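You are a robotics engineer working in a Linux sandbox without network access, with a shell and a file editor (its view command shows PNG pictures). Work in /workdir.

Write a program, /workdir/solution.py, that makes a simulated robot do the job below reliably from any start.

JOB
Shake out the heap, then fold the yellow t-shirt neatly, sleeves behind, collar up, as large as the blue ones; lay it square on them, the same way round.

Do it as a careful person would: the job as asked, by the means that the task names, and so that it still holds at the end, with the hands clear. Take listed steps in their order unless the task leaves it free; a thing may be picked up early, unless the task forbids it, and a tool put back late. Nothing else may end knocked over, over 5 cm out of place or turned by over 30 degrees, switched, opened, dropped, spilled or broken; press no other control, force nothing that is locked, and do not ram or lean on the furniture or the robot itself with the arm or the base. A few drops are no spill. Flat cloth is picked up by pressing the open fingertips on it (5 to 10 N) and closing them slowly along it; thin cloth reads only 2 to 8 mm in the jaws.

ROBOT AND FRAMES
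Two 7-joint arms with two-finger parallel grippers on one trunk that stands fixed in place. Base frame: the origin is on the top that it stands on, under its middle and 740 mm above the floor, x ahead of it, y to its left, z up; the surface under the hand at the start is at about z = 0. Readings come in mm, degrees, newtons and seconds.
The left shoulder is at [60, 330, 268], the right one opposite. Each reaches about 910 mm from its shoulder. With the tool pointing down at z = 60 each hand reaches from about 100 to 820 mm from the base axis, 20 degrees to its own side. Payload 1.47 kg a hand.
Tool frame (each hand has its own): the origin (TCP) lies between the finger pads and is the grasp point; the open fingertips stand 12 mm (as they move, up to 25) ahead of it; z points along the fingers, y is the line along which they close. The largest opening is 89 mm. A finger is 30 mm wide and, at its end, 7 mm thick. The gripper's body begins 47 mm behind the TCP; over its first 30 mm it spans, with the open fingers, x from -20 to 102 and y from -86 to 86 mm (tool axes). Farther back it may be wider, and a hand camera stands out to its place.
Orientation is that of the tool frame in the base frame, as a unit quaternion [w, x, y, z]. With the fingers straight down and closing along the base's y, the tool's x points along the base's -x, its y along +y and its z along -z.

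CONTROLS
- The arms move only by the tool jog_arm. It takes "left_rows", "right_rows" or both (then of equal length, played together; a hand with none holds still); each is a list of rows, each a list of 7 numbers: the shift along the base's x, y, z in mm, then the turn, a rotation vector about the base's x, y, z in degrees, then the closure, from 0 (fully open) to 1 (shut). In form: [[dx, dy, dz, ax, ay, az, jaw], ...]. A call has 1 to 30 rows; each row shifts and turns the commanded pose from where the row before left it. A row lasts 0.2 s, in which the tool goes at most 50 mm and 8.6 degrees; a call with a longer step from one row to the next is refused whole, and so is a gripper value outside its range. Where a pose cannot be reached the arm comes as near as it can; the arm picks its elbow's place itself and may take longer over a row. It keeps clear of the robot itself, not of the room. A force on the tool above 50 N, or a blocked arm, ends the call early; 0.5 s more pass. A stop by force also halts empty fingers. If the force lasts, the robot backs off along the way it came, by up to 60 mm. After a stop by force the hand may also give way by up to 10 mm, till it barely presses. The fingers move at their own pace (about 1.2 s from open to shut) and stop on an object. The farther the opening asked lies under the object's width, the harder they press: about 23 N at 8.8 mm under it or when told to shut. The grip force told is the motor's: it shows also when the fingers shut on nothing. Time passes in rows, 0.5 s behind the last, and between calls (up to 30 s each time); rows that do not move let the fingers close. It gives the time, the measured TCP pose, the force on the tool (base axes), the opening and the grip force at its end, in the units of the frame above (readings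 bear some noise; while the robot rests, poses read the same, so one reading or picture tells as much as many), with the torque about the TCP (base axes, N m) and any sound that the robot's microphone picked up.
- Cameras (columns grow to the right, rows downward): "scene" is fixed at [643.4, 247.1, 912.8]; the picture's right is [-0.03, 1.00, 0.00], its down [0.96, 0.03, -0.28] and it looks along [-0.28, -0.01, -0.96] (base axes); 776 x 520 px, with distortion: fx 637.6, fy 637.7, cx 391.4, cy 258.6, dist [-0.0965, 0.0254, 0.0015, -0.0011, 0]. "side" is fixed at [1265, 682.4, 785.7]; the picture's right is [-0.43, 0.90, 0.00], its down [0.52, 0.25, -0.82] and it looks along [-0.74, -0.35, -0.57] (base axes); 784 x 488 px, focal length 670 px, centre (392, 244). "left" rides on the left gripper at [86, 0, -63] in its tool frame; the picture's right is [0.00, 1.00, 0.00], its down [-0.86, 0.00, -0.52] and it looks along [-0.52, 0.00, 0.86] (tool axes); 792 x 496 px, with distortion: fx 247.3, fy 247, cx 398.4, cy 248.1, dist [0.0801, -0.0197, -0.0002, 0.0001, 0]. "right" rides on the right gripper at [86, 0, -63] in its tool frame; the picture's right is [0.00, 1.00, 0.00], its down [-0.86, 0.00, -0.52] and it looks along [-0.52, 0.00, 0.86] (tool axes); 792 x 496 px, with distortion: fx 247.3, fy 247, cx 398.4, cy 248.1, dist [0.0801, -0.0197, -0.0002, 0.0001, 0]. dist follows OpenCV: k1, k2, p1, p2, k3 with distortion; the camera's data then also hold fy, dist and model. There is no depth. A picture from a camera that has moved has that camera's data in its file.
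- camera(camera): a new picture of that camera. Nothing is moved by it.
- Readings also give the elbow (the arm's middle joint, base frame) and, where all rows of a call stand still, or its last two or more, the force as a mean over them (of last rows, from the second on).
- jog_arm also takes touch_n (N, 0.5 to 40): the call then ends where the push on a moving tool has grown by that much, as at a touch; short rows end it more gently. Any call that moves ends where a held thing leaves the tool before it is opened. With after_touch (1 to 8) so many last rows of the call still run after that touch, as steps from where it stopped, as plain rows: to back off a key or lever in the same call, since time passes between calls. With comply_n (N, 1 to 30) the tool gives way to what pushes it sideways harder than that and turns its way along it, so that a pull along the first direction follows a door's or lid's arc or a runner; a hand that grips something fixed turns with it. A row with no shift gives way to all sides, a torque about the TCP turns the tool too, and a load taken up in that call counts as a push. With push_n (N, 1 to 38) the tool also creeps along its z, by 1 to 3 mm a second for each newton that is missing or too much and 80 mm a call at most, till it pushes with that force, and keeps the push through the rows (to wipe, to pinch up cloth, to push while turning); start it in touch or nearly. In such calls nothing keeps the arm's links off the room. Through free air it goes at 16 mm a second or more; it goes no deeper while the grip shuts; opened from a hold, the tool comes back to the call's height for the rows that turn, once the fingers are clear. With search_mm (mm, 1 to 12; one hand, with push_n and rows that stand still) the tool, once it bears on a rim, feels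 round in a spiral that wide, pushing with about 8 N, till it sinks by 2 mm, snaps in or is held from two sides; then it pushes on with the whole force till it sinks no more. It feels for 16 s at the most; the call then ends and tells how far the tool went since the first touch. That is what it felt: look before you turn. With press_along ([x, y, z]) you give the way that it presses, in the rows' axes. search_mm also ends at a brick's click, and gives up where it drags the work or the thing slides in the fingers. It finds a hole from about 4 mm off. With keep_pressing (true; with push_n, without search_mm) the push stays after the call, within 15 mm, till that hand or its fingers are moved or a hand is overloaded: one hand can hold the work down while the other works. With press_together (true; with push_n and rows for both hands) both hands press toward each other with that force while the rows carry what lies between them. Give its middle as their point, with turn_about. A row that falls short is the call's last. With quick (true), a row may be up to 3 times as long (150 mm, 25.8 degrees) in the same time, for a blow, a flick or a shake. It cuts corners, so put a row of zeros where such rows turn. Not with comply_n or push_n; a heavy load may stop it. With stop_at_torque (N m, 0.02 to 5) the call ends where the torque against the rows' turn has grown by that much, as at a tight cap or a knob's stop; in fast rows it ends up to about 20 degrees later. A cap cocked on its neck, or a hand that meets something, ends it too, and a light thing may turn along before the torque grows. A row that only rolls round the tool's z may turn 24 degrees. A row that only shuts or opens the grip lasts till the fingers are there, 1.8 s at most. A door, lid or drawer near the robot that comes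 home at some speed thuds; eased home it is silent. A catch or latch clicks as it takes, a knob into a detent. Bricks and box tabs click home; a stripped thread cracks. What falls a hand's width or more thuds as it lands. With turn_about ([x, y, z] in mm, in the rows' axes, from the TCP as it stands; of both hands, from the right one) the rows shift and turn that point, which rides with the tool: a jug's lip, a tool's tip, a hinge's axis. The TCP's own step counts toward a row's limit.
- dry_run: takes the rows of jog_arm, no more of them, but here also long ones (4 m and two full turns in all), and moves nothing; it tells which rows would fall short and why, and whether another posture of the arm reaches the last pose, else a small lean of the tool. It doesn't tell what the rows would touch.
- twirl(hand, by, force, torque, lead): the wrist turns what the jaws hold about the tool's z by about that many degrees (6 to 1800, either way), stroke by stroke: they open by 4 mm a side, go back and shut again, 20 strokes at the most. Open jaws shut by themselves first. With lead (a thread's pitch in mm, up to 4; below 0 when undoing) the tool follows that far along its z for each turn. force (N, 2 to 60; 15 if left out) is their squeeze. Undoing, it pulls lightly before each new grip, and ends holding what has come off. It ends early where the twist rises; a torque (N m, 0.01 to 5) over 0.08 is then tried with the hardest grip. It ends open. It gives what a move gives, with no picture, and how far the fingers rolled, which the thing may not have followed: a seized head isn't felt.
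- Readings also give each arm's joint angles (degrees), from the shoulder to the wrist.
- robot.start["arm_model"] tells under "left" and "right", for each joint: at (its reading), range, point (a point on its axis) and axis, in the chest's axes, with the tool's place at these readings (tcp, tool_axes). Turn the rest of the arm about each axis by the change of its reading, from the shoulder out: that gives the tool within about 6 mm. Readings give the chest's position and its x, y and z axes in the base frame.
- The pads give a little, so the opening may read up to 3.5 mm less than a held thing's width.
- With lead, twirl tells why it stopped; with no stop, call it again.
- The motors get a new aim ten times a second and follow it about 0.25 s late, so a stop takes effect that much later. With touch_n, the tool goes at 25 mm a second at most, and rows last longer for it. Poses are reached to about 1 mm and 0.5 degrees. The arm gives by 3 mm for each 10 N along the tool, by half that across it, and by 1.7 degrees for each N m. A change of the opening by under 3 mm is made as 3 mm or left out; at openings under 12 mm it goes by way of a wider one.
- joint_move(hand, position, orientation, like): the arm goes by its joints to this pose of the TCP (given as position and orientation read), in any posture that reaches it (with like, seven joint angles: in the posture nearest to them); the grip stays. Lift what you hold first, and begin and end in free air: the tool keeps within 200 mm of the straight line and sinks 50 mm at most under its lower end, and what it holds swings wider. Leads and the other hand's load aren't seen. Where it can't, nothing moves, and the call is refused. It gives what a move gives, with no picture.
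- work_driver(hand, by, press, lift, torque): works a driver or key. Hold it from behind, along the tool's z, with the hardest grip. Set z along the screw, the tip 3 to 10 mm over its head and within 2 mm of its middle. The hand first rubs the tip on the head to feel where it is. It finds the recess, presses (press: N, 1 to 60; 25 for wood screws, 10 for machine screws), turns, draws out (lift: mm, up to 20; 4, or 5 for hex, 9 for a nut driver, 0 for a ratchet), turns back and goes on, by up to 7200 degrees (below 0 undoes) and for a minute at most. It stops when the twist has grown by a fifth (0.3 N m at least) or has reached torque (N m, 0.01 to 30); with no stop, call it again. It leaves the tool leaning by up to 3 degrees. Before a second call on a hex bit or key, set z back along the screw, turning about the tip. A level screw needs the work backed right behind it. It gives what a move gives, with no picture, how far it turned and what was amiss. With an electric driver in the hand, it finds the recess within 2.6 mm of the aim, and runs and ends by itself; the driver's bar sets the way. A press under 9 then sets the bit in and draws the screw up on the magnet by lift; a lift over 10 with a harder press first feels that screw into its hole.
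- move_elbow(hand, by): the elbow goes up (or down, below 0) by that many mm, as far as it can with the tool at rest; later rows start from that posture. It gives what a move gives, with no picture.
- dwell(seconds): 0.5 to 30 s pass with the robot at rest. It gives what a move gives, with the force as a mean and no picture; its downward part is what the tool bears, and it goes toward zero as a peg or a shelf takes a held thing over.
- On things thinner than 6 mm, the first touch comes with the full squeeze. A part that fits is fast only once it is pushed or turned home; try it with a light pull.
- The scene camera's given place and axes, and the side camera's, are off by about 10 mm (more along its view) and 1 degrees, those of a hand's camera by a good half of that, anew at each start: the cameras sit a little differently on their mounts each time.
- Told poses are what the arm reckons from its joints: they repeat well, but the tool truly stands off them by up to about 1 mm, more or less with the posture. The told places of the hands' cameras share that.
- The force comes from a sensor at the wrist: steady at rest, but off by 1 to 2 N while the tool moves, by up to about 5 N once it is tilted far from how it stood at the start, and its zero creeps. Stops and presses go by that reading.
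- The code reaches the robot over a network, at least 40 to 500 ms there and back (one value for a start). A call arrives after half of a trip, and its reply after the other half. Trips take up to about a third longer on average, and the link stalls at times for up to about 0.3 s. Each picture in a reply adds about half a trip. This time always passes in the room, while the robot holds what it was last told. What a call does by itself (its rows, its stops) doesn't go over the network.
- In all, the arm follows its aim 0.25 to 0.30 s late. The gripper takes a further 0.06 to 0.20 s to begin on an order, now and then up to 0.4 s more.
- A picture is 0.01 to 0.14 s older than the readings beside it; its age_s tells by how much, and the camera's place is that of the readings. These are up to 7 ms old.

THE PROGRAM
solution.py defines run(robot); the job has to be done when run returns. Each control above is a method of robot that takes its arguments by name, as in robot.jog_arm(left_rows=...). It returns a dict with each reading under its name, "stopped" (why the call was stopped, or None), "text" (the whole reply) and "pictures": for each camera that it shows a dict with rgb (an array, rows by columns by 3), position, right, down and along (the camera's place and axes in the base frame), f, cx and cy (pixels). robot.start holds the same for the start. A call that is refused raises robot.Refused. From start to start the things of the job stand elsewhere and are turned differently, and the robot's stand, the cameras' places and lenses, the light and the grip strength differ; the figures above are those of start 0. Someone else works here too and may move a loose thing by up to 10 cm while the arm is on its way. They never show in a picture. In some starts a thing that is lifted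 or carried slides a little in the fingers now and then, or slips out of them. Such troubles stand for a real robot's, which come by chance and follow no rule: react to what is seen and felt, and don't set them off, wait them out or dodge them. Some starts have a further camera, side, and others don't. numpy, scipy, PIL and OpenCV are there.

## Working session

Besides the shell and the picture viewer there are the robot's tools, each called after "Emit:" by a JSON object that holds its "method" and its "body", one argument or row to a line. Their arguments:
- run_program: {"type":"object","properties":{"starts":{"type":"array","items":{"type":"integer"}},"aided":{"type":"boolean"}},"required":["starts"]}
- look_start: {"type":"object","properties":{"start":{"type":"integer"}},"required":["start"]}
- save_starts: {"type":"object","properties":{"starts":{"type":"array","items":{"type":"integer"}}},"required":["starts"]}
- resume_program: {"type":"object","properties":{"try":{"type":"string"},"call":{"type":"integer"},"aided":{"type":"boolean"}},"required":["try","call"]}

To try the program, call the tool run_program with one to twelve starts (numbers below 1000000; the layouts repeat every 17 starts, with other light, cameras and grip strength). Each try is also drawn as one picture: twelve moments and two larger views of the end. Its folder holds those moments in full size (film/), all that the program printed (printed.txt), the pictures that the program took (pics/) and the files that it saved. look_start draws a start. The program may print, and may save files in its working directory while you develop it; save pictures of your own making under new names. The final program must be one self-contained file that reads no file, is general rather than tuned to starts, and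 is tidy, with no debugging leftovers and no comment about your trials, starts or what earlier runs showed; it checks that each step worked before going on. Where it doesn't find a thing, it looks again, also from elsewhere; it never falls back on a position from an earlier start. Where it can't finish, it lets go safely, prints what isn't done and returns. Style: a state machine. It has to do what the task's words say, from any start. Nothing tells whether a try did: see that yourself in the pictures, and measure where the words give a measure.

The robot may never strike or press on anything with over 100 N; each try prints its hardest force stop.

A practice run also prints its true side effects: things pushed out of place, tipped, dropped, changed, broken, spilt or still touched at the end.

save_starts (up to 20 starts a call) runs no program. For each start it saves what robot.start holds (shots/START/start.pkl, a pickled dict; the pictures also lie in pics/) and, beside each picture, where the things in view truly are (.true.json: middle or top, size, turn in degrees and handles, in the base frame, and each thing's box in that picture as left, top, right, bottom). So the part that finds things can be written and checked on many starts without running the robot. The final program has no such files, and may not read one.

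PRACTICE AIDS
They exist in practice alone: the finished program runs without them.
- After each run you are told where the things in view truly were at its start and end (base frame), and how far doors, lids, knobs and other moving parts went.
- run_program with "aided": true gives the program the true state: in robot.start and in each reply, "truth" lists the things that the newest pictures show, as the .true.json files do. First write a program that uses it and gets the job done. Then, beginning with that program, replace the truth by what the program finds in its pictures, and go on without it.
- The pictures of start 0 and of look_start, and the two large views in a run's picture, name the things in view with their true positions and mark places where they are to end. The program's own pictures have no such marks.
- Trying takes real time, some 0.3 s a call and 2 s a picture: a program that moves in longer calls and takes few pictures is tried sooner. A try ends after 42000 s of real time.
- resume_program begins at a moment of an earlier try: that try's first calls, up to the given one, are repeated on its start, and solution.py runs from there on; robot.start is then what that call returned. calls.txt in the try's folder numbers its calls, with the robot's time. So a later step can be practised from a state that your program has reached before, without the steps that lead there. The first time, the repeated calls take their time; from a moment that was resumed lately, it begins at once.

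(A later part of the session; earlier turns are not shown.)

View /tmp/m.jpg

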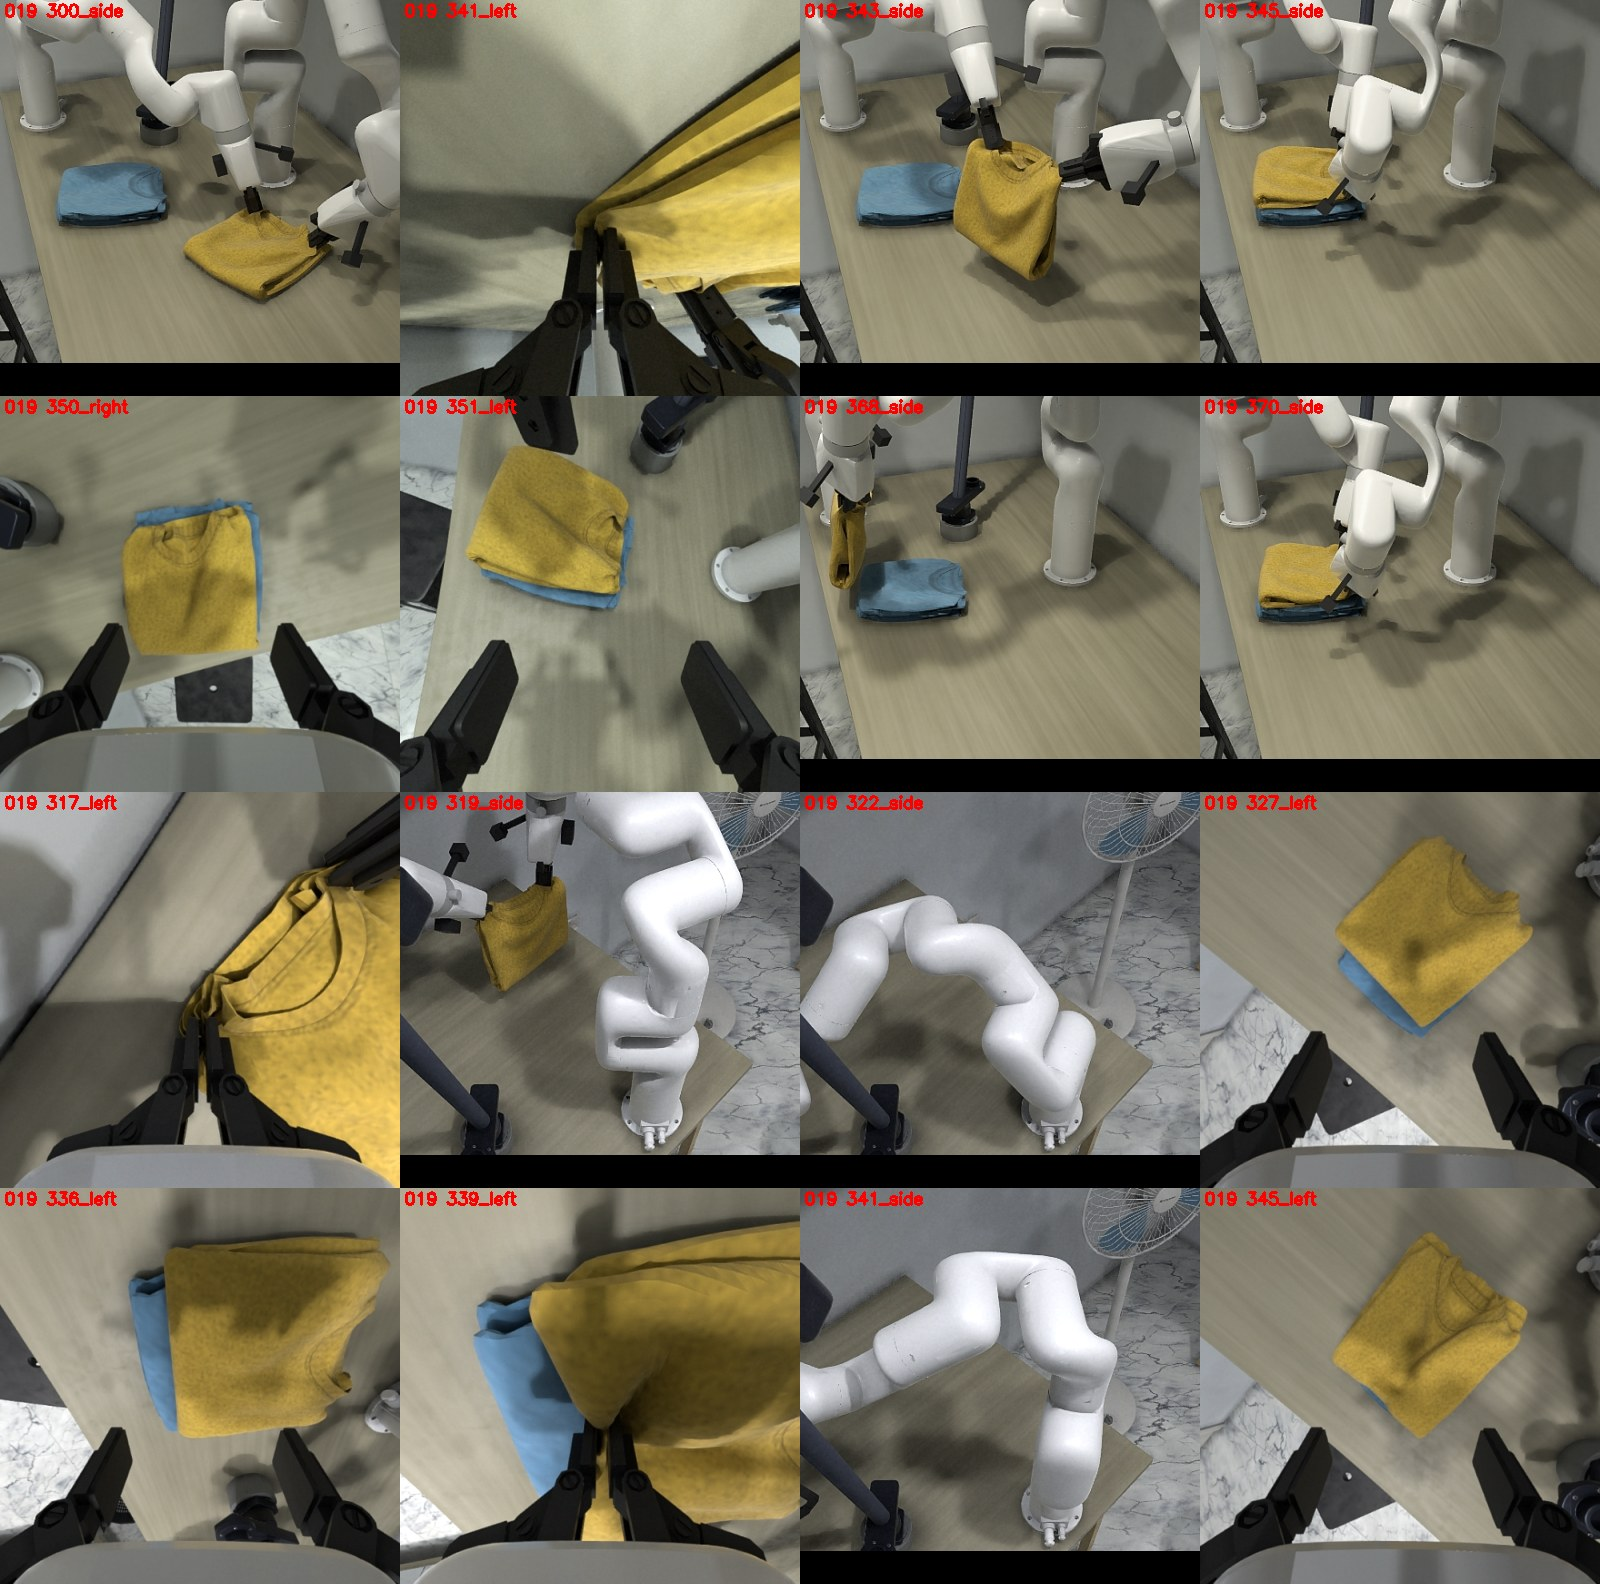

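```bash
cd /workdir && cat dev/lab.py | head -60; cat dev/aid.py dev/lib.py; head -3 runs/018_start1/calls.txt; grep -n "" runs/018_start1/calls.txt | sed -n '176,215p' | cut -c1-100; awk '/PACKET/{p++} p==2' runs/019_start0/printed.txt | cut -c1-170 | head -32
```

```text
"""resume experiments: the next file in /workdir/q is run"""
import sys,os; sys.path.insert(0,'/workdir/dev')
import lib,traceback
from lib import *
from aid import Logged,chart_picture
class Wrap:
    def __init__(s,robot,n):
        s.r=robot; s.Refused=robot.Refused; s.start={**start(n),**{k:v for k,v in robot.start.items() if k!='pictures'}}
    def __getattr__(s,name): return getattr(s.r,name)
class Lab:
    def __init__(s,robot,n):
        s.robot=Logged(Wrap(robot,n)); s.robot.t=s.robot.start.get('time',0); s.body=Body(s.robot); s.room=Room(*ROOMS[n%17]); s.k=0
        s.room.pile=Box([-900,-900,0],0,(215,244),41)
        for h in HANDS: s.body.opening[h]=0.0 if s.body.width(h)<12 else WIDEST if s.body.width(h)>85 else s.body.width(h)
        s._h=None
    @property
    def handler(s):
        if s._h is None: s._h=Handler(s.body,s.room)
        return s._h
    def view(s,camera): return Handler.view(s,camera)
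    def rows(s,hands=HANDS): return Rows(s.body,list(hands))
    def grip(s,tag=''):
        print('  GRIP',tag,*['%s w%.1f g%.0f z%.1f f%s'%(h[0],s.body.width(h),s.body.now[h+'_gripper_force'],s.body.pose(h)[0][2],np.array(s.body.now[h+'_force'])) for h in HANDS],flush=True)
    def snap(s,tag,cameras=HANDS):
        out=[]
        for c in cameras:
            v=s.view(c); s.k+=1; cv2.imwrite(f'p{s.k:02d}_{tag}_{c}.jpg',v.rgb[...,::-1],[1,93]); out.append(v)
        return out
    def chart(s,tag,views,centre,half=330,height=4,marks=()):
        c=Chart(np.array(centre,float),half,views,s.room,height,step=max(half/220,.7)); s.k+=1
        im=chart_picture(c,None,marks); cv2.putText(im,tag,(4,16),0,.55,(255,255,255),2); cv2.imwrite(f'c{s.k:02d}_{tag}.jpg',im); return c
    def edge(s,hand,point,outward,view=None):
        """the true edge near a point, from the hand's picture"""
        view=view or s.view(hand); t=np.arange(-30,30,.5); across=np.cross(UP,outward)
        pts=at_height(point,3)+t[None,:,None]*outward+np.arange(-10,11,5)[:,None,None]*across
        y=cv2.remap(yellowness(view.rgb),view.project(pts),None,cv2.INTER_LINEAR)>0
        d=np.median(y.sum(1))*.5-30; print('  edge',hand,d); return at_height(point,0)+d*outward
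    def frame_for(s,hand,outward,roll=0.,pitch=0.):
        """tool down, closing across an edge, nearest to the present yaw; roll lowers the outer finger"""
        now=bearing(s.body.pose(hand)[1][:,0]); yaw=now+wrap(2*(bearing(outward)+90-now))/2
        return spin(np.radians(pitch)*tool_down(yaw)[:,1])@tool_down(yaw,roll,bearing(-outward))
def run(robot):
    for f in sorted(glob.glob('/workdir/q/*.py')):
        g=f.replace('/q/','/q/done/')
        try: os.rename(f,g)
        except OSError: continue
        print('EXPERIMENT',os.path.basename(f),time.strftime('%H:%M:%S'))
        env=dict(globals()); env['robot']=robot
        try: exec(open(g).read(),env)
        except Exception: traceback.print_exc(file=sys.stdout)
        print('END',time.strftime('%H:%M:%S')); return
F1=Frame([628,334,0],157.7)
def pinch(L,spec,close,force=7,rest=3,snap=True):
    """spec: hand -> dict(at, out, opening, margin, roll, along) ; close: openings of the closing rows"""
    hover={}
    for h,p in spec.items():
        out=p['out']; p['frame']=L.frame_for(h,np.cross(UP,out) if p.get('along') else out,p.get('roll',0),p.get('pitch',0))
        hover[h]=(at_height(p['at'],85),p['frame'])
    L.rows(spec).to(hover,240,{h:p['opening'] for h,p in spec.items()},2).play()
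    near={}
"""logging wrapper round the robot"""
import sys; sys.path.insert(0,'/workdir/dev')
from lib import *
class Logged:
    def __init__(s,robot):
        s.r=robot; s.start=robot.start; s.Refused=robot.Refused; s.t0=s.tl=time.time(); s.n=0; s.f=open('log.pkl','wb'); s.yellow=None; s.blue=''; s.t=0; s.note(robot.start)
        print('clock',time.strftime('%H:%M:%S'))
    def note(s,r):
        for t in r.get('truth') or []:
            if 'yellow' in t['name']: s.yellow=t
        blue=[t for t in r.get('truth') or [] if 'blue' in t['name']]
        if blue: t=max(blue,key=lambda t:t['centre'][2]); s.blue='BLUE %s %s'%(t['centre'],t['yaw']+90)
    def __getattr__(s,name):
        def f(**k):
            t=time.time(); think=t-s.tl
            try: r=getattr(s.r,name)(**k)
            except s.Refused as e: print('REFUSED',name,e,flush=True); s.tl=time.time(); raise
            s.n+=1; s.note(r); s.tl=time.time()
            pickle.dump((name,k,{a:b for a,b in r.items() if a!='pictures'}),s.f); s.f.flush()
            dt=(r.get('time') or s.t)-s.t; s.t+=dt; rows=k.get('left_rows') or k.get('right_rows') or []
            print(s.n,name,k.get('camera') or k.get('hand') or len(rows),'push'*('push_n' in k),'| think %.1f real %.0f/%.0f t %.1f(+%.1f)'%(think,s.tl-t,s.tl-s.t0,s.t,dt),r['stopped'] or '',
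              *([f"{h[0]}{np.round(r[h+'_position']).astype(int).tolist()} w{r[h+'_width']:.1f} f{norm(np.array(r[h+'_force'])):.0f}" for h in HANDS] if 'left_position' in r else []),
              *(['dq %.0f'%np.abs(np.array(k['like'])-r[k['hand']+'_joint angles']).max()] if name=='joint_move' else []),flush=True)
            return r
        return f
def true_pile(truth):
    if not any('blue' in t['name'] for t in truth): return Pile([-300,200,0],heading(45),(330,330),41)
    t=max([t for t in truth if 'blue' in t['name']],key=lambda t:t['centre'][2])
    return Pile(t['centre'],heading(t['yaw']+90),t['size'][:2],41)
def chart_picture(chart,outline=None,marks=()):
    im=np.ascontiguousarray(chart.merged(lambda rgb:rgb,0)[...,::-1]); im=np.clip(im*(110/max(np.median(im[chart.source>=0]),1)),0,255).astype('u1')
    if outline is not None: im[tuple(np.round(chart.index(outline.rim)).astype(int).T[::-1])]=(0,0,255)
    im=np.ascontiguousarray(im.transpose(1,0,2)[::-1,::-1]); n=len(im)-1
    for name,p in marks:
        i=chart.index(p); c=(int(n-i[1]),int(n-i[0])); cv2.circle(im,c,3,(255,0,0),-1); cv2.putText(im,name,(c[0]+4,c[1]-4),0,.45,(255,255,255),1)
    return im
import glob,pickle,json,sys,time
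exec(compile(''.join(open(f).read() for f in sorted(glob.glob('/workdir/src/[a-z]_*.py'))),'/tmp/all_src.py','exec'))
open('/tmp/all_src.py','w').write(''.join(open(f).read() for f in sorted(glob.glob('/workdir/src/[a-z]_*.py'))))
np.set_printoptions(precision=1,suppress=True,linewidth=160)
ROOMS={**{i:(45,1032,430) for i in(0,1,8,11)},**{i:(-45,530,545) for i in(3,4,5,12,13,16)},**{i:(-45,622,545) for i in(2,6,7,10)},9:(-45,718,555),14:(135,290,425),15:(45,430,418)}
def start(i): return pickle.load(open(f'/workdir/shots/{i}/start.pkl','rb'))
def arms_of(s): return {h:Arm(s['arm_model'][h],np.array(s['chest position']),h=='left') for h in HANDS}
def loadview(f):
    p=json.load(open(f.replace('.png','.json'))); p['rgb']=cv2.imread(f)[...,::-1].copy(); return View(p)
def recs(f):
    with open(f,'rb') as fh:
        while True:
            try: yield pickle.load(fh)
            except EOFError: return
1 8.2 s dry_run
2 8.4 s camera
3 8.7 s camera
176:176 365.9 s joint_move
177:177 369.3 s joint_move
178:178 369.4 s camera
179:179 369.7 s camera
180:180 368.2 s camera
181:181 378.4 s joint_move
182:182 381.9 s joint_move
183:183 383.2 s joint_move
184:184 385.4 s joint_move
185:185 385.6 s camera
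186:186 386.2 s camera
187:187 388.3 s jog_arm
188:188 390.3 s jog_arm
189:189 393.4 s jog_arm
190:190 393.5 s camera
191:191 393.8 s camera
192:192 394.0 s camera
193:193 396.5 s jog_arm
194:194 396.7 s camera
195:195 399.4 s jog_arm
196:196 402.5 s joint_move
197:197 404.8 s joint_move
198:198 406.9 s joint_move
199:199 408.8 s joint_move
200:200 408.9 s camera
201:201 409.2 s camera
202:202 409.4 s camera
203:203 410.3 s camera
204:204 414.5 s joint_move
205:205 414.7 s camera
206:206 416.5 s jog_arm
207:207 418.5 s jog_arm
208:208 420.2 s jog_arm
209:209 420.4 s camera
210:210 420.6 s camera
211:211 423.8 s jog_arm
212:212 424.0 s camera
213:213 426.1 s jog_arm
214:214 428.0 s joint_move
215:215 429.7 s joint_move
  PACKET at [222.9 278.9] turn 39.6 size [198.2 225.4] want [207.5 234. ] misfit 312 {'size': 0.49, 'sticking out': 0.2, 'corners': 0.51, 'collar': 0.39} own [349.9 400.7
    TRUE {'centre': [358.0, 399.0, 14.0], 'size': None, 'yaw': None, 'top_z': 40.0, 'neck': [255.0, 426.0, 10.0], 'corners': [[484.0, 452.0, 29.0], [271.0, 523.0, 11.0], 
bringing the folded shirt onto the pile
  TAKE 12 keys strain 0.4 cost 3 l[286, 505, 14]>[322, 150, 65] lean 22 r[244, 356, 13]>[215, 76, 60] lean 19
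305 joint_move left  | think 1.4 real 13/6500 t 674.0(+5.9)  l[291, 515, 142] w88.8 f0 r[374, 296, 223] w88.8 f1 dq 2
306 joint_move right  | think 0.0 real 5/6506 t 675.8(+1.8)  l[291, 515, 142] w88.8 f0 r[243, 346, 142] w88.8 f1 dq 2
307 camera left  | think 0.0 real 2/6508 t 675.8(+0.0) 
  AIM left [6. 9.] 0s
308 camera right  | think 0.3 real 4/6512 t 675.8(+0.0) 
  AIM right [-7.5  3. ] 0s
309 jog_arm 5  | think 0.3 real 24/6536 t 679.6(+3.8)  l[299, 520, 39] w41.9 f1 r[239, 351, 38] w41.9 f1
310 jog_arm 4 push | think 0.0 real 97/6633 t 682.0(+2.4)  l[308, 504, 35] w3.2 f3 r[253, 360, 36] w3.5 f4
  PINCH l w3.2 z12 r w3.5 z12 0s
311 camera left  | think 0.0 real 20/6653 t 682.0(+0.0) 
312 jog_arm 9  | think 0.0 real 132/6785 t 685.6(+3.6)  l[452, 456, 273] w2.9 f1 r[408, 288, 276] w3.5 f1
313 camera side  | think 0.0 real 16/6801 t 685.6(+0.0) 
314 jog_arm 17  | think 0.0 real 161/6962 t 691.5(+5.9)  l[334, 160, 84] w2.9 f0 r[206, 76, 83] w3.2 f1
315 camera side  | think 0.0 real 12/6974 t 691.5(+0.0) 
316 jog_arm 6  | think 0.0 real 149/7123 t 695.0(+3.5)  l[335, 189, 187] w88.8 f1 r[179, 81, 188] w88.3 f1
checking the folded shirt
317 joint_move left  | think 0.1 real 7/7130 t 697.2(+2.2)  l[264, 125, 261] w88.8 f1 r[179, 81, 188] w88.3 f1 dq 5
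318 joint_move left  | think 0.0 real 8/7138 t 700.3(+3.1)  l[434, 174, 257] w88.8 f0 r[179, 81, 188] w88.3 f1 dq 0
319 joint_move right  | think 0.0 real 10/7148 t 704.2(+3.9)  l[434, 174, 257] w88.8 f0 r[322, 39, 268] w88.3 f1 dq 3
320 camera right  | think 0.0 real 3/7151 t 704.2(+0.0) 
321 camera left  | think 0.0 real 3/7154 t 704.2(+0.0) 
322 camera scene  | think 0.0 real 4/7158 t 704.2(+0.0) 
323 joint_move right  | think 0.5 real 18/7176 t 712.0(+7.8)  l[434, 174, 257] w88.8 f0 r[231, 76, 229] w88.3 f2 dq 22
324 joint_move left  | think 0.0 real 5/7181 t 713.8(+1.8)  l[369, -33, 201] w88.8 f0 r[231, 75, 229] w88.3 f2 dq 1
325 camera left  | think 0.0 real 3/7184 t 713.8(+0.0) 
326 camera right  | think 0.0 real 3/7187 t 713.8(+0.0) 
327 camera scene  | think 0.0 real 4/7191 t 713.8(+0.0) 
  LENIENT the folded shirt is not neat: size
```

```bash
cd /workdir && export OPENBLAS_NUM_THREADS=1; python - <<'E'
import sys,glob,re,collections; sys.path.insert(0,'dev')
from lib import *
seen=collections.Counter()
for f in sorted(glob.glob('runs/*/log.pkl')):
    try:
        for r in recs(f):
            if r[0]=='dry_run':
                t=r[2].get('text',''); k=re.sub(r'[-\d.]+','#',t)[:150]
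                if not seen[k]: print(f,{a:b for a,b in r[2].items() if a!='text' and a not in start(0)},t[:700],'\n')
                seen[k]+=1
    except Exception as e: print(f,e)
print(len(seen),sum(seen.values()))
E
grep -rl dry_run runs/*/calls.txt | head -30 | tr '\n' ' '; awk '/PACKET/{p++} p==1' runs/019_start9/printed.txt | cut -c1-200 | head -32
```

```text
0 0
runs/007_start0/calls.txt runs/007_start1/calls.txt runs/007_start14/calls.txt runs/007_start2/calls.txt runs/007_start3/calls.txt runs/007_start9/calls.txt runs/008_start1/calls.txt runs/009_start2/calls.txt runs/010_start1/calls.txt runs/011_start1/calls.txt runs/012_start1/calls.txt runs/013_start1/calls.txt runs/014_start1/calls.txt runs/015_start1/calls.txt runs/016_start1/calls.txt runs/017_start1/calls.txt runs/018_start1/calls.txt   PACKET at [712.8 172.8] turn -37.8 size [216.8 224.3] want [210.9 235.9] misfit 762 {'size': 0.61, 'sticking out': 0.48, 'corners': 0.44, 'collar': 0.44} own [ 528.9 -103.9] 21.1 pile [-170.7  116.4
    TRUE {'centre': [523.0, -113.0, 16.0], 'size': None, 'yaw': None, 'top_z': 46.0, 'neck': [621.0, -65.0, 7.0], 'corners': [[675.0, -168.0, 3.0], [585.0, 23.0, 7.0], [390.0, -57.0, 17.0], [471.0, -2
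bringing the folded shirt onto the pile
  TAKE 14 keys strain 7.3 cost 34 l[581, 5, 12]>[-192, 218, 65] lean 15 r[649, -160, 9]>[-58, 141, 62] lean 6
246 joint_move left  | think 9.5 real 29/4831 t 543.0(+13.7)  l[574, 10, 142] w88.9 f1 r[385, -201, 257] w88.9 f1 dq 1
247 joint_move right  | think 0.0 real 8/4839 t 545.8(+2.8)  l[575, 9, 142] w88.9 f1 r[651, -164, 140] w88.9 f1 dq 2
  GO_ON key 0 strain 7.7 (planned 7.3) dq {'l': [-1, 0, 1, 0, -1, 0, 1], 'r': [1, 0, -2, 0, 1, 0, -1]} {'l': [27, 20, 5, 112, 0, 29, -165], 'r': [4, 35, 11, 84, 5, 64, 129]}
248 camera left  | think 0.0 real 2/4842 t 545.8(+0.0) 
  AIM left [ 1.5 -1.5] 0s
249 camera right  | think 0.3 real 4/4845 t 545.8(+0.0) 
  AIM right [ 3.  -7.5] 0s
250 jog_arm 5  | think 0.3 real 25/4871 t 549.6(+3.8)  l[578, 9, 38] w42.0 f0 r[654, -169, 36] w42.0 f0
251 jog_arm 4 push | think 0.0 real 81/4953 t 552.3(+2.7)  l[574, -8, 34] w5.3 f3 r[639, -162, 28] w2.9 f1
  PINCH l w5.3 z10 r w2.9 z3 0s
252 camera left  | think 0.0 real 13/4966 t 552.3(+0.0) 
253 jog_arm 9  | think 0.0 real 147/5113 t 555.5(+3.2)  l[383, -78, 274] w4.4 f1 r[473, -218, 285] w2.0 f1
254 camera side  | think 0.0 real 11/5124 t 555.5(+0.0) 
255 jog_arm 30  | think 0.0 real 234/5359 t 563.5(+8.0)  l[-136, -66, 308] w4.0 f0 r[-12, -133, 309] w2.4 f0
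256 jog_arm 19  | think 0.0 real 35/5394 t 564.5(+1.0)  l[-135, -66, 308] w4.0 f0 r[-36, -120, 304] w2.4 f1
  TROUBLE Trouble('the left hand did not get where it was sent')
257 jog_arm 7  | think 0.0 real 66/5460 t 566.9(+2.4)  l[-135, -67, 286] w4.0 f1 r[-36, -120, 140] w2.4 f1
258 jog_arm 3  | think 0.0 real 43/5503 t 569.0(+2.1)  l[-136, -66, 289] w87.1 f0 r[-36, -120, 152] w88.9 f1
checking the folded shirt
259 joint_move right  | think 3.9 real 127/5634 t 575.2(+6.2)  l[-136, -66, 289] w88.4 f0 r[385, -262, 241] w88.9 f1 dq 3
260 joint_move left  | think 0.0 real 48/5682 t 577.1(+1.9)  l[210, -15, 166] w88.4 f0 r[385, -262, 241] w88.9 f1 dq 0
261 joint_move left  | think 0.0 real 71/5753 t 579.6(+2.5)  l[371, 301, 144] w88.4 f1 r[385, -262, 241] w88.9 f1 dq 1
262 joint_move left  | think 0.0 real 89/5843 t 583.7(+4.1)  l[5, 133, 263] w88.4 f0 r[385, -262, 241] w88.9 f1 dq 0
263 joint_move right  | think 0.0 real 47/5889 t 586.0(+2.3)  l[5, 133, 263] w88.4 f1 r[75, -155, 227] w88.9 f1 dq 2
264 joint_move right  | think 0.0 real 41/5931 t 588.0(+2.0)  l[5, 133, 263] w88.4 f0 r[-63, -197, 151] w88.9 f1 dq 4
265 joint_move right  | think 0.0 real 73/6004 t 591.5(+3.5)  l[5, 133, 263] w88.4 f0 r[-305, 57, 247] w88.9 f1 dq 2
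266 camera right  | think 0.0 real 8/6012 t 591.5(+0.0) 
267 camera left  | think 0.0 real 13/6025 t 591.5(+0.0) 
```

```bash
cd /workdir && export OPENBLAS_NUM_THREADS=1; python - <<'E'
import sys,glob,re,collections; sys.path.insert(0,'dev')
from lib import *
R=list(recs('runs/019_start9/log.pkl'))
for i in (252,254,255):
    n,k,r=R[i]; print(i+1,n,r['text'][:900]); 
    print(np.round(r['left_joint angles']),np.round(r['right_joint angles']),r['left_elbow'],r['right_elbow'])
n,k,r=R[254]; p=np.array(R[252][2]['left_position']); q=np.array(R[252][2]['right_position'])
for a,b in zip(k['left_rows']+R[255][1]['left_rows'],k['right_rows']+R[255][1]['right_rows']):
    p=p+a[:3]; q=q+b[:3]; print(p.round(),q.round(),end=' | ')
E
grep -h -i -A3 "dry" runs/007_start*/printed.txt | cut -c1-400 | head -20; grep -n "dry_run" -r dev/*.py data/src_*/*.py runs/007_start0/solution.py | head; cat dev/mock.py | head -120
```

```text
253 jog_arm time: 555.5
left_position: [383.2, -77.8, 274.2]
left_orientation: [0.559, 0.15, 0.797, 0.174]
left_force: [-0.2, 0.0, -0.7]
left_ft_torque: [-0.01, -0.04, -0.02]
left_width: 4.4
left_gripper_force: 27.9
left_joint angles: [90.1, 4.3, -15.2, 125.9, -79.9, 71.3, -80.9]
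left_elbow: [74.0, 256.7, 555.9]
right_position: [473.3, -218.1, 284.7]
right_orientation: [0.04, -0.557, 0.82, -0.124]
right_force: [-0.6, -0.1, -0.6]
right_ft_torque: [0.04, -0.08, 0.01]
right_width: 2.0
right_gripper_force: 28.0
right_joint angles: [18.6, -15.9, 2.4, 126.7, -13.7, 62.0, 138.2]
right_elbow: [31.0, -337.0, 563.9]
left joints allow a turn about the tool's z of: [90.0, -250.0]
right joints allow a turn about the tool's z of: [40.0, -350.0]
chest position: [-0.1, -0.2, 268.1]
chest axes: [[1.0, -0.0001, 0.0], [0.0001, 1.0, 0.0], [0.0, 0.0, 1.0]]
[ 90.   4. -15. 126. -80.  71. -81.] [ 19. -16.   2. 127. -14.  62. 138.] [74.0, 256.7, 555.9] [31.0, -337.0, 563.9]
255 jog_arm time: 563.5
left_position: [-135.6, -66.3, 307.5]
left_orientation: [0.242, -0.158, 0.956, 0.055]
left_force: [-0.2, 0.4, -0.2]
left_ft_torque: [-0.03, 0.02, 0.01]
left_width: 4.0
left_gripper_force: 27.9
left_joint angles: [71.8, 27.2, 70.2, 85.9, -33.6, 112.4, -20.1]
left_elbow: [60.1, 171.9, 519.9]
left hand out of reach, approached as far as the arm can: row 27 (row 27: the arm would meet the robot's body; short by 27.0 mm and 8.0 degrees)
right_position: [-12.5, -133.2, 308.8]
right_orientation: [-0.134, 0.746, -0.652, -0.031]
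right_force: [-0.2, 0.1, -0.2]
right_ft_torque: [-0.01, 0.01, 0.0]
right_width: 2.4
right_gripper_force: 27.9
right_joint angles: [22.8, -102.3, 26.7, 145.9, 42.0, 116.7, 128.2]
right_elbow: [-221.9, -423.0, 250.9]
left joints allow a turn about the tool's z of: [180.0, 0.0]
right joints allow a turn about the tool's z of: [80.0, -360.0]
chest position: [-0.1,
[ 72.  27.  70.  86. -34. 112. -20.] [  23. -102.   27.  146.   42.  117.  128.] [60.1, 171.9, 519.9] [-221.9, -423.0, 250.9]
256 jog_arm time: 564.5
left_position: [-135.3, -66.4, 307.6]
left_orientation: [0.241, -0.159, 0.956, 0.055]
left_force: [-0.3, 0.2, -0.2]
left_ft_torque: [0.01, 0.0, 0.01]
left_width: 4.0
left_gripper_force: 27.8
left_joint angles: [71.7, 27.2, 70.2, 86.0, -33.5, 112.3, -20.2]
left_elbow: [60.1, 172.9, 520.9]
left hand out of reach, approached as far as the arm can: row 1 (row 1: the arm would meet the robot's body; short by 27.0 mm and 8.0 degrees)
right_position: [-36.1, -120.4, 304.3]
right_orientation: [-0.148, 0.743, -0.653, 0.016]
right_force: [-0.5, -0.1, -0.5]
right_ft_torque: [0.02, -0.05, 0.0]
right_width: 2.4
right_gripper_force: 27.9
right_joint angles: [24.0, -103.7, 32.5, 141.4, 43.5, 117.2, 132.6]
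right_elbow: [-221.2, -424.1, 242.1]
left joints allow a turn about the tool's z of: [80.0, 0.0]
right joints allow a turn about the tool's z of: [60.0, -360.0]
chest position: [-0.0, -0.2
[ 72.  27.  70.  86. -34. 112. -20.] [  24. -104.   32.  141.   44.  117.  133.] [60.1, 172.9, 520.9] [-221.2, -424.1, 242.1]
[349. -86. 281.] [ 448. -209.  290.] | [314. -94. 287.] [ 422. -199.  295.] | [ 280. -101.  293.] [ 396. -190.  301.] | [ 246. -109.  300.] [ 371. -180.  306.] | [ 211. -117.  306.] [ 345. -171.  311.] | [ 177. -125.  312.] [ 319. -161.  317.] | [ 142. -133.  319.] [ 294. -152.  322.] | [ 108. -141.  325.] [ 268. -142.  327.] | [  73. -149.  332.] [ 242. -133.  333.] | [  73. -155.  334.] [ 240. -149.  335.] | [  72. -162.  336.] [ 237. -165.  338.] | [  71. -168.  338.] [ 234. -181.  340.] | [  70. -175.  341.] [ 231. -198.  343.] | [  69. -182.  343.] [ 229. -214.  346.] | [  68. -188.  345.] [ 226. -230.  348.] | [  67. -195.  348.] [ 223. -246.  351.] | [  66. -202.  350.] [ 220. -263.  353.] | [  44. -187.  345.] [ 197. -250.  349.] | [  21. -172.  341.] [ 174. -237.  345.] | [  -1. -157.  336.] [ 151. -224.  340.] | [ -24. -142.  331.] [ 127. -211.  336.] | [ -46. -126.  326.] [ 104. -198.  331.] | [ -69. -111.  322.] [  81. -185.  327.] | [-91. -96. 317.] [  57. -173.  323.] | [-114.  -81.  312.] [  34. -160.  318.] | [-136.  -66.  308.] [  11. -147.  314.] | [-159.  -51.  303.] [ -12. -134.  309.] | [-181.  -36.  298.] [ -36. -121.  305.] | [-204.  -21.  293.] [ -59. -108.  301.] | [-226.   -6.  289.] [-82. -95. 296.] | [-249.    9.  284.] [-105.  -82.  292.] | [-271.   24.  279.] [-129.  -70.  287.] | [-294.   39.  275.] [-152.  -57.  283.] | [-316.   54.  270.] [-175.  -44.  279.] | [-318.   54.  263.] [-175.  -42.  271.] | [-319.   54.  257.] [-176.  -41.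  264.] | [-320.   54.  250.] [-176.  -39.  257.] | [-322.   54.  243.] [-176.  -38.  250.] | [-323.   54.  237.] [-176.  -36.  242.] | [-305.   83.  215.] [-157.   -7.  219.] | [-286.  111.  193.] [-139.   23.  196.] | [-268.  139.  171.] [-120.   52.  173.] | [-247.  170.  143.] [-98.  86. 144.] | [-225.  202.  116.] [-77. 120. 115.] | [-221.  207.  109.] [-72. 126. 109.] | [-217.  212.  103.] [-67. 132. 103.] | [-213.  218.   97.] [-63. 138.  97.] | [-209.  223.   91.] [-58. 144.  91.] | [-204.  228.   84.] [-54. 150.  85.] | DRY {'stopped': None, 'text': 'left hand would fall short: row 2 (row 2: joint 7 at its end (1 is at the shoulder); short by 1148.0 mm and 0.0 degrees; no clear posture reaches the last pose from here)', 'left hand would fall short': 'row 2 (row 2: joint 7 at its end (1 is at the shoulder); short by 1148.0 mm and 0.0 degrees; no clear posture reaches the last pose from here)', 'truth': [{'name': '
finding the pile of blue shirts
1 camera scene  | think 37.8 real 3/41 t 0.0(+0.0) 
2 camera left  | think 0.0 real 2/43 t 0.0(+0.0) 
--
DRY {'stopped': None, 'text': 'left hand would fall short: row 2 (row 2: joint 7 at its end (1 is at the shoulder); short by 1169.0 mm and 0.0 degrees; no clear posture reaches the last pose from here)', 'left hand would fall short': 'row 2 (row 2: joint 7 at its end (1 is at the shoulder); short by 1169.0 mm and 0.0 degrees; no clear posture reaches the last pose from here)', 'truth': [{'name': '
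finding the pile of blue shirts
1 camera scene  | think 36.1 real 2/38 t 0.0(+0.0) 
2 camera left  | think 0.0 real 1/39 t 0.0(+0.0) 
--
DRY {'stopped': None, 'text': 'left hand would fall short: row 2 (row 2: the arm is stretched; short by 1173.0 mm and 0.0 degrees; no clear posture reaches the last pose from here)', 'left hand would fall short': 'row 2 (row 2: the arm is stretched; short by 1173.0 mm and 0.0 degrees; no clear posture reaches the last pose from here)', 'truth': [{'name': 'yellow t-shirt', 'centre': [164.0, 51.0, 3
finding the pile of blue shirts
1 camera scene  | think 31.1 real 2/33 t 0.0(+0.0) 
2 camera left  | think 0.0 real 1/35 t 0.0(+0.0) 
--
DRY {'stopped': None, 'text': 'left hand would fall short: row 2 (row 2: the arm is stretched; short by 1375.0 mm and 0.0 degrees; no clear posture reaches the last pose from here)', 'left hand would fall short': 'row 2 (row 2: the arm is stretched; short by 1375.0 mm and 0.0 degrees; no clear posture reaches the last pose from here)', 'truth': [{'name': 'yellow t-shirt', 'centre': [259.0, -173.0,
finding the pile of blue shirts
1 camera scene  | think 34.8 real 2/37 t 0.0(+0.0) 
2 camera left  | think 0.0 real 1/38 t 0.0(+0.0) 
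--
"""stand-in robot with the local cloth and drawn pictures"""
import sys; sys.path.insert(0,'/workdir/dev')
import acts,draw,gen,cloth,os
from lib import *
from mock0 import Kin,Refused
from spots import true_pile
def band():
    out=[]
    for front in(0,1):
        im=np.ones((500,560),'u1')
        for s in(1,-1): cv2.polylines(im,[(np.array(cloth.neckline(front))*[s,1]+[280,10]).round().astype('i4')],False,0,1)
        out.append(1-.25*(cv2.distanceTransform(im,cv2.DIST_L2,5)<14))
    return np.concatenate(out).astype('f4')
BAND=band()
class Mock(Kin):
    def __init__(s,i,seed=0,state='heap',slip=0.):
        super().__init__(i); s.rng=r=np.random.default_rng(seed+i); s.pile=s.room.pile=true_pile(i); s.slip=slip
        s.c=gen.Cloth(16.5,int(r.integers(20)),ell=float(os.environ.get('ELL',0)) or r.uniform(11,15),mu=r.uniform(.4,.6),mug=.45,th=2.6,soft=.1); acts.heap(s.c,r)
        y=[t for t in s.truth if 'yellow' in t['name']]; at=np.array(y[0]['centre'])*[1,1,0]
        s.c.set(s.c.x[:,:3]-np.r_[s.c.x[:,:2].mean(0),0]+at); s.c.boxes([(s.pile.origin,np.array([s.pile.side,s.pile.up,UP]),[*(s.pile.size/2-12),29],12)])
        s.err={k:(r.normal(size=3)*(6 if k=='scene' else 3.3),spin(r.normal(size=3)*np.radians(.6 if k=='scene' else .33))) for k in('scene',*HANDS)}
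        s.held={}; s.lag={}; s.awake=False; s.sq={h:0. for h in HANDS}
    def tip(s,h): return [a[0] for a in s.arms[h].pose(s.q[h][None])]
    def reply(s,stopped=None):
        r=super().reply(stopped); r['truth']=[]
        for h in HANDS:
            p,R=s.tip(h); r[h+'_position']=(p-TIP*R[:,2]).tolist(); r[h+'_width']=max(s.w[h],3.5*(h in s.c.pins))
        return r
    def step(s,T):
        s.t+=T
        if not s.c.pins and s.c.speed<3 and not s.awake: return
        s.awake=False
        for _ in range(max(int(round(T/.05)),1)):
            for h in s.c.pins:
                p,R=s.tip(h); a=s.lag[h]; a[0]+=(p-a[0])*.38; a[1]+=(a[0]-a[1])*.38; a[2]=spin(.25*turn_between(a[2],R))@a[2]
                s.sq[h]+=(np.clip(1-s.w[h]/s.held[h],0,1)-s.sq[h])*.4
            s.c.advance(.05,{h:(s.lag[h][1],s.lag[h][2],s.sq[h]) for h in s.c.pins})
    def jog_arm(s,left_rows=None,right_rows=None,quick=False,push_n=None,touch_n=None,**k):
        rows={h:np.array(r) for h,r in(('left',left_rows),('right',right_rows)) if r is not None}; n=len(next(iter(rows.values())))
        assert n<=30 and not(quick and push_n); cmd={h:s.tip(h) for h in rows}; stop=None
        def go(h):
            q,m=s.arms[h].follow(s.q[h][None],*cmd[h],4); s.q[h]=q[0]
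            if m[0]>10: print('   MOCK miss',h,m)
        if push_n:
            for h in rows:
                p,R=cmd[h]; g=41.*(s.pile.outside(p)<0); z=s.c.layers(p)[0]; p[2]=g+max((z[0]-g)*.45 if len(z) else 0,3); go(h)
                s.c.grab(h,p.copy(),R,s.w[h]); s.held[h]=s.w[h]; s.lag[h]=[p.copy(),p.copy(),R]; s.sq[h]=0.
        for j in range(n):
            parts=4 if touch_n else 1
            for _ in range(parts):
                for h,r in rows.items():
                    assert norm(r[j,:3])<=50*(1+2*quick) and norm(r[j,3:6])<=8.6*(1+2*quick) and 0<=r[j,6]<=1,r[j]
                    p,R=cmd[h]; R2=spin(np.radians(r[j,3:6])/parts)@R; cmd[h]=[p+r[j,:3]/parts+TIP*(R2-R)[:,2],R2]; go(h); w=89*(1-r[j,6])
                    if h in s.c.pins and (w>s.w[h]+1 and w>20 or cmd[h][0][2]>60 and s.rng.random()<s.slip):
                        s.c.drop(h); s.awake=True
                        if w<5: stop='the held thing left the tool'
                    s.w[h]=w
                s.check('jog'); s.step(.1 if touch_n else .2)
                if touch_n and len(s.c.pins)==2:
                    u=unit(cmd['left'][0]-cmd['right'][0])
                    if acts.tension(s.c,'right')@u-acts.tension(s.c,'left')@u>1.1: stop='touch'
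                if stop: break
            if stop: break
        s.step(.5); return s.reply(stop)
    def joint_move(s,hand,position,orientation,like):
        assert not s.c.pins; r=super().joint_move(hand,position,orientation,like); s.c.settle(1.); s.c.speed=0; return r
    def camera(s,camera):
        p=dict(s.start['pictures'][camera]); p.pop('dist',None); p.pop('fy',None)
        if camera in HANDS:
            P,R=s.tip(camera); ax=CAMERA_AXES@R.T; p.update(position=P+R@CAMERA_PLACE,right=ax[0],down=ax[1],along=ax[2])
        v=View(p); eye=v.position+s.err[camera][0]; H,W=p['rgb'].shape[:2]; u,w=np.meshgrid(np.arange(W),np.arange(H))
        ray=(np.stack([(u-p['cx'])/p['f'],(w-p['cy'])/p['f'],1+0*u],-1)@v.axes@s.err[camera][1]).astype('f4'); ok=ray[...,2]<-.02
        hit=lambda z:eye+ray*((z-eye[2])/np.minimum(ray[...,2:],-.02)); g=hit(0.)
        im=np.where((ok&(s.room.on_table(g)>0))[...,None],[130,120,100],[110,110,110]).astype('f4'); zp=np.full((H,W),-1.)
        for z in(2,14,26,38):
            q=hit(z); m=ok&(s.pile.outside(q)<0); zp[m]=z; im[m]=np.array([70,95,135])*(.8 if z<38 else 1)
        loc=s.pile.local(q)-[0,s.pile.size[1]/2-4]; im[m&(np.abs(norm(loc)-58)<7)]*=.8
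        x=s.c.x[:,:3]; pr=eye[:2]+(x[:,:2]-eye[:2])*eye[2]/np.maximum(eye[2]-x[:,2:],20); o=pr.min(0)-10; size=min(int((pr.max(0)-o).max()/2)+10,700)
        z,a,b,_=draw.geometry(s.c,s.c.x,o,2.,size,eye,0.); n=np.abs(b[...,2])/(norm(b[...,:3])+1e-6)
        lum=(.55+.45*n)*cv2.remap(BAND,np.stack([a[...,0]+280,a[...,1]+10+500*(a[...,3]>1.5)],-1).astype('f4'),None,cv2.INTER_LINEAR)
        m=((g[...,:2]-o)/2).astype('f4'); zc=cv2.remap(z,m,None,cv2.INTER_NEAREST,borderValue=-1); lum=cv2.remap(lum.astype('f4'),m,None,cv2.INTER_LINEAR); m=ok&(zc>0)&(zc>zp-3)
        im[m]=lum[m][:,None]*[150,122,32]; p['rgb']=np.clip(im+s.rng.normal(size=im.shape),0,255).astype('u1'); s.t+=.2
        return dict(stopped=None,text='',pictures={camera:p},truth=[])
def flat_start(m):
    import hooks
    fp=Job.find_pile
    def find_pile(s):
        r=fp(s); s.spread=None; s.folds={}; s.plan_ahead(); f=s.spots.home; f=Frame(f.origin+m.rng.normal(size=3)*10,f.angle+m.rng.normal()*3); c=m.c
        p=f.at(c.uv*[-1,1]); c.set(p+UP*(c.th*(1-.55*c.side)+m.room.ground(p))[:,None]); c.settle(); s.expected=f.at(pattern()); s.shaker.used=[(HOLDS['HH'],1e5)]; s.eyes.face=lambda f:1; Job.find_pile=fp; return r
    Job.find_pile=find_pile
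if __name__=='__main__':
    import hooks
    for a in sys.argv[1:]:
        i,seed=(list(map(int,a.split(':')))+[0])[:2]; d=f'/tmp/mock/{i}'; os.system(f'rm -rf {d}; mkdir -p {d}'); os.chdir(d); print('=== MOCK',a); t=time.time()
        m=Mock(i,seed,slip=float(os.environ.get('SLIP',0))); hooks.QUIET=True
        if os.environ.get('FLAT'): flat_start(m)
        import b1; (b1 if os.environ.get('B1') else hooks).run(m); loc=m.pile.local(m.c.x[:,:3].astype(float))
        print('=== END',a,'extent',loc.min(0),loc.max(0),'sim %.0f s, real %.0f s'%(m.t,time.time()-t),flush=True)
```

```bash
cd /workdir && export OPENBLAS_NUM_THREADS=1; cat dev/spots.py; cat dev/mock0.py; cat dev/mk.sh; cat dev/ed.py dev/pr.sh; python dev/build.py t2; echo "import sys; sys.path.insert(0,'/workdir/dev')
from b1 import run" > /tmp/stub.py; cat dev/build.py
```

```text
import sys; sys.path.insert(0,'/workdir/dev')
from lib import *
from mock0 import Kin
PILES={2:(-211,99,50),3:(-262,231,44),4:(-268,172,38),5:(-237,176,20),6:(-201,173,65),7:(-189,150,49),9:(-164,121,61),10:(-172,147,35),12:(-227,122,50),13:(-271,166,27),16:(-295,261,60),15:(-250,-420,45)}
SIZE=np.array([215.,244.])
def true_pile(i):
    k=Kin(i); b=[t for t in k.truth if 'blue' in t['name']]
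    if b and i%17 not in(15,): return Box(b[0]['centre'],b[0]['yaw']+90,(210,233),41.)
    x,y,a=PILES[i%17]; return Box([x,y,0],a,(210,233),41.)
def handler(i):
    k=Kin(i); k.room.pile=true_pile(i); return Handler(Body(k),k.room)
def canvas(h):
    room=h.room; im=np.full((440,440,3),255,'u1'); px=lambda p:np.stack([220-p[...,1]/4.6,240-p[...,0]/4.6],-1).astype('i4')
    c=np.array([(room.end-a)*room.axes[0]+(room.wall-b)*room.axes[1] for a,b in((0,0),(1430,0),(1430,810),(0,810))]); cv2.fillPoly(im,[px(c)],(190,215,225)); cv2.line(im,px(c[0]),px(c[1]),(0,0,0),3)
    for p in h.planner.posts: cv2.circle(im,px(p),int(p[2]/4.6),(60,60,60),-1)
    cv2.fillPoly(im,[px(room.pile.corners())],(200,140,60)); cv2.circle(im,px(room.pile.at([0,100])),4,(90,40,0),-1); return im,px
def describe(c,full=True):
    if not c: return print('  no course')
    print('  COURSE strain %.1f cost %.1f'%(c.strain,c.cost),len(c.stages),'stages')
    for k in range(c.count*full):
        print('    ',k,*['%s %s yaw %4.0f lean %2.0f to %4.0f |'%(h[0],p.round(),bearing(f[:,0]),np.degrees(np.arccos(-f[2,2])),bearing(f[:,2])) for h,(p,f) in c.poses(k).items()])
def sheet(ims,cols=3):
    while len(ims)%cols: ims.append(ims[0]*0)
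    cv2.imwrite('/tmp/m.jpg',np.vstack([np.hstack(ims[i:i+cols]) for i in range(0,len(ims),cols)]))
"""kinematics-only stand-in for the robot: catches exceptions"""
import sys; sys.path.insert(0,'/workdir/dev')
from lib import *
class Refused(Exception): pass
class Kin:
    Refused=Refused
    def __init__(s,i):
        s.start=start(i); s.arms=arms_of(s.start); s.q={h:np.radians(s.start[h+'_joint angles']) for h in HANDS}; s.w={h:88.8 for h in HANDS}; s.t=0
        a,e,w=ROOMS[i%17]; s.room=Room(a,e,w); s.pl=Planner(s.arms,s.room); s.minc=999; s.i=i
        th={}
        for f in glob.glob(f'/workdir/shots/{i}/pics/*.true.json'):
            for t in json.load(open(f))['things']: th[(t['name'],t['centre'][2])]=t
        s.truth=s.start['truth']=sorted(th.values(),key=lambda t:(t['name'][0]!='y',-t['centre'][2]))
    def reply(s,stopped=None):
        r=dict(stopped=stopped,text='',time=round(s.t,1),truth=s.truth)
        for h in HANDS:
            p,R=s.arms[h].pose(s.q[h][None]); x,y,z,w=Rotation.from_matrix(R[0]).as_quat()
            r.update({h+'_position':p[0].tolist(),h+'_orientation':[w,x,y,z],h+'_joint angles':np.degrees(s.q[h]).tolist(),h+'_width':max(s.w[h],4),h+'_force':[0,0,0],h+'_gripper_force':0})
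        return r
    def check(s,what):
        c=min(s.pl.clearance(h,s.q[h][None],s.arms[other(h)].spheres(s.q[other(h)][None])[0])[0] for h in HANDS)
        if c<10 and c<s.minc-3: print('   MOCK clearance',round(c),what,{h:(round(s.room.gaps(s.arms[h].spheres(s.q[h][None])[0])[4:].min()),int(s.room.gaps(s.arms[h].spheres(s.q[h][None])[0])[4:].argmin()+4),round(s.pl.clearance(h,s.q[h][None])[0]),s.arms[h].pose(s.q[h][None])[0][0].round().tolist()) for h in HANDS})
        s.minc=c if c<10 else 999
    def jog_arm(s,left_rows=None,right_rows=None,quick=False,**k):
        rows={h:np.array(r) for h,r in(('left',left_rows),('right',right_rows)) if r is not None}
        cmd={h:[a[0] for a in s.arms[h].pose(s.q[h][None])] for h in rows}; n=len(next(iter(rows.values())))
        assert n<=30 and not(quick and 'push_n' in k)
        for j in range(n):
            for h,r in rows.items():
                assert norm(r[j,:3])<=50*(1+2*quick) and norm(r[j,3:6])<=8.6*(1+2*quick) and 0<=r[j,6]<=1,r[j]
                cmd[h]=[cmd[h][0]+r[j,:3],spin(np.radians(r[j,3:6]))@cmd[h][1]]
                q,m=s.arms[h].follow(s.q[h][None],*cmd[h],4); s.q[h]=q[0]; s.w[h]=89*(1-r[j,6])
                if m[0]>10: print('   MOCK miss',h,m)
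            s.check('jog')
        s.t+=n*.2+.5; return s.reply()
    def joint_move(s,hand,position,orientation,like):
        a=s.q[hand]; b=np.radians(like)
        for t in np.linspace(0,1,12): s.q[hand]=a+t*(b-a); s.check('jm')
        s.t+=1.5+np.abs(b-a).max()*1.5; return s.reply()
    def dwell(s,seconds): s.t+=seconds; return s.reply()
    def camera(s,camera):
        p=dict(s.start['pictures'][camera])
        if camera in HANDS:
            P,R=[a[0] for a in s.arms[camera].pose(s.q[camera][None])]; ax=CAMERA_AXES@R.T
            p.update(position=P+R@CAMERA_PLACE,right=ax[0],down=ax[1],along=ax[2])
        v=View(p); im=np.zeros_like(p['rgb']); im[:]=(130,120,100)
        cv2.fillPoly(im,[v.project(np.array(s.truth[0]['corners'])*[1,1,0]).astype('i4')],(150,120,40)); p['rgb']=im
        return dict(stopped=None,text='',pictures={camera:p},truth=s.truth)
#!/bin/bash
# quiet mock runs: logs in /tmp/mock_START.txt
export OPENBLAS_NUM_THREADS=1
for a in "$@"; do python /workdir/dev/mock.py $a > /tmp/mock_$a.txt 2>&1; done
def edit(f,*pairs):
    s=open('/workdir/'+f).read()
    for a,b in pairs:
        assert s.count(a)==1,(f,a,s.count(a)); s=s.replace(a,b)
    open('/workdir/'+f,'w').write(s)
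#!/bin/bash
grep -v "^[0-9]* \(jog_arm\|camera\|joint_move\)" /workdir/runs/$1*/printed.txt | grep -v "^      " | cut -c1-${2:-300}
2534 lines
"""python dev/build.py NET [hooks file] -> solution.py"""
import sys,glob,pickle,base64,textwrap,numpy as np
sys.path.insert(0,'/workdir/dev')
def weights(name):
    import net; P=list(pickle.load(open(f'/workdir/data/{name}.net','rb')).P); P[-1]=P[-1][:,:3]
    q=np.clip(np.round(np.arcsinh(np.concatenate([p.ravel() for p in P])*20)*24),-127,127).astype('i1'); s=base64.b85encode(q.tobytes(),pad=True).decode()
    open('/workdir/src/z_weights.py','w').write('\n\n# The weights of the network in landmarks(), a byte each.\nWEIGHTS = """\n'+'\n'.join(s[i:i+120] for i in range(0,len(s),120))+'\n"""\n')
if __name__=='__main__':
    if sys.argv[1]!='-': weights(sys.argv[1])
    s=''.join(open(f).read() for f in sorted(glob.glob('/workdir/src/[a-z]_*.py')))
    for f in sys.argv[2:]: s+='\n\n'+open(f).read()
    open('/workdir/solution.py','w').write(s); print(len(s.splitlines()),'lines')
```

```bash
cd /workdir && export OPENBLAS_NUM_THREADS=1; cat > /tmp/lay.py <<'E'
import sys; sys.path.insert(0,'/workdir/dev')
from spots import *
ims=[]
for i in range(17):
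    k=Kin(i); p=true_pile(i); room=k.room; room.pile=p
    class H: pass
    h=H(); h.room=room; h.planner=k.pl
    im,px=canvas(h); cv2.putText(im,f'{i} {p.origin[:2].round()} {p.angle:.0f}',(4,16),0,.5,(0,0,0),1); ims.append(im[40:400,40:420] if 0 else im)
sheet(ims,5)
im=cv2.imread('/tmp/m.jpg'); cv2.imwrite('/tmp/m.jpg',cv2.resize(im,None,fx=.85,fy=.85,interpolation=cv2.INTER_AREA))
E
python /tmp/lay.py
```

```text
(no output)
```

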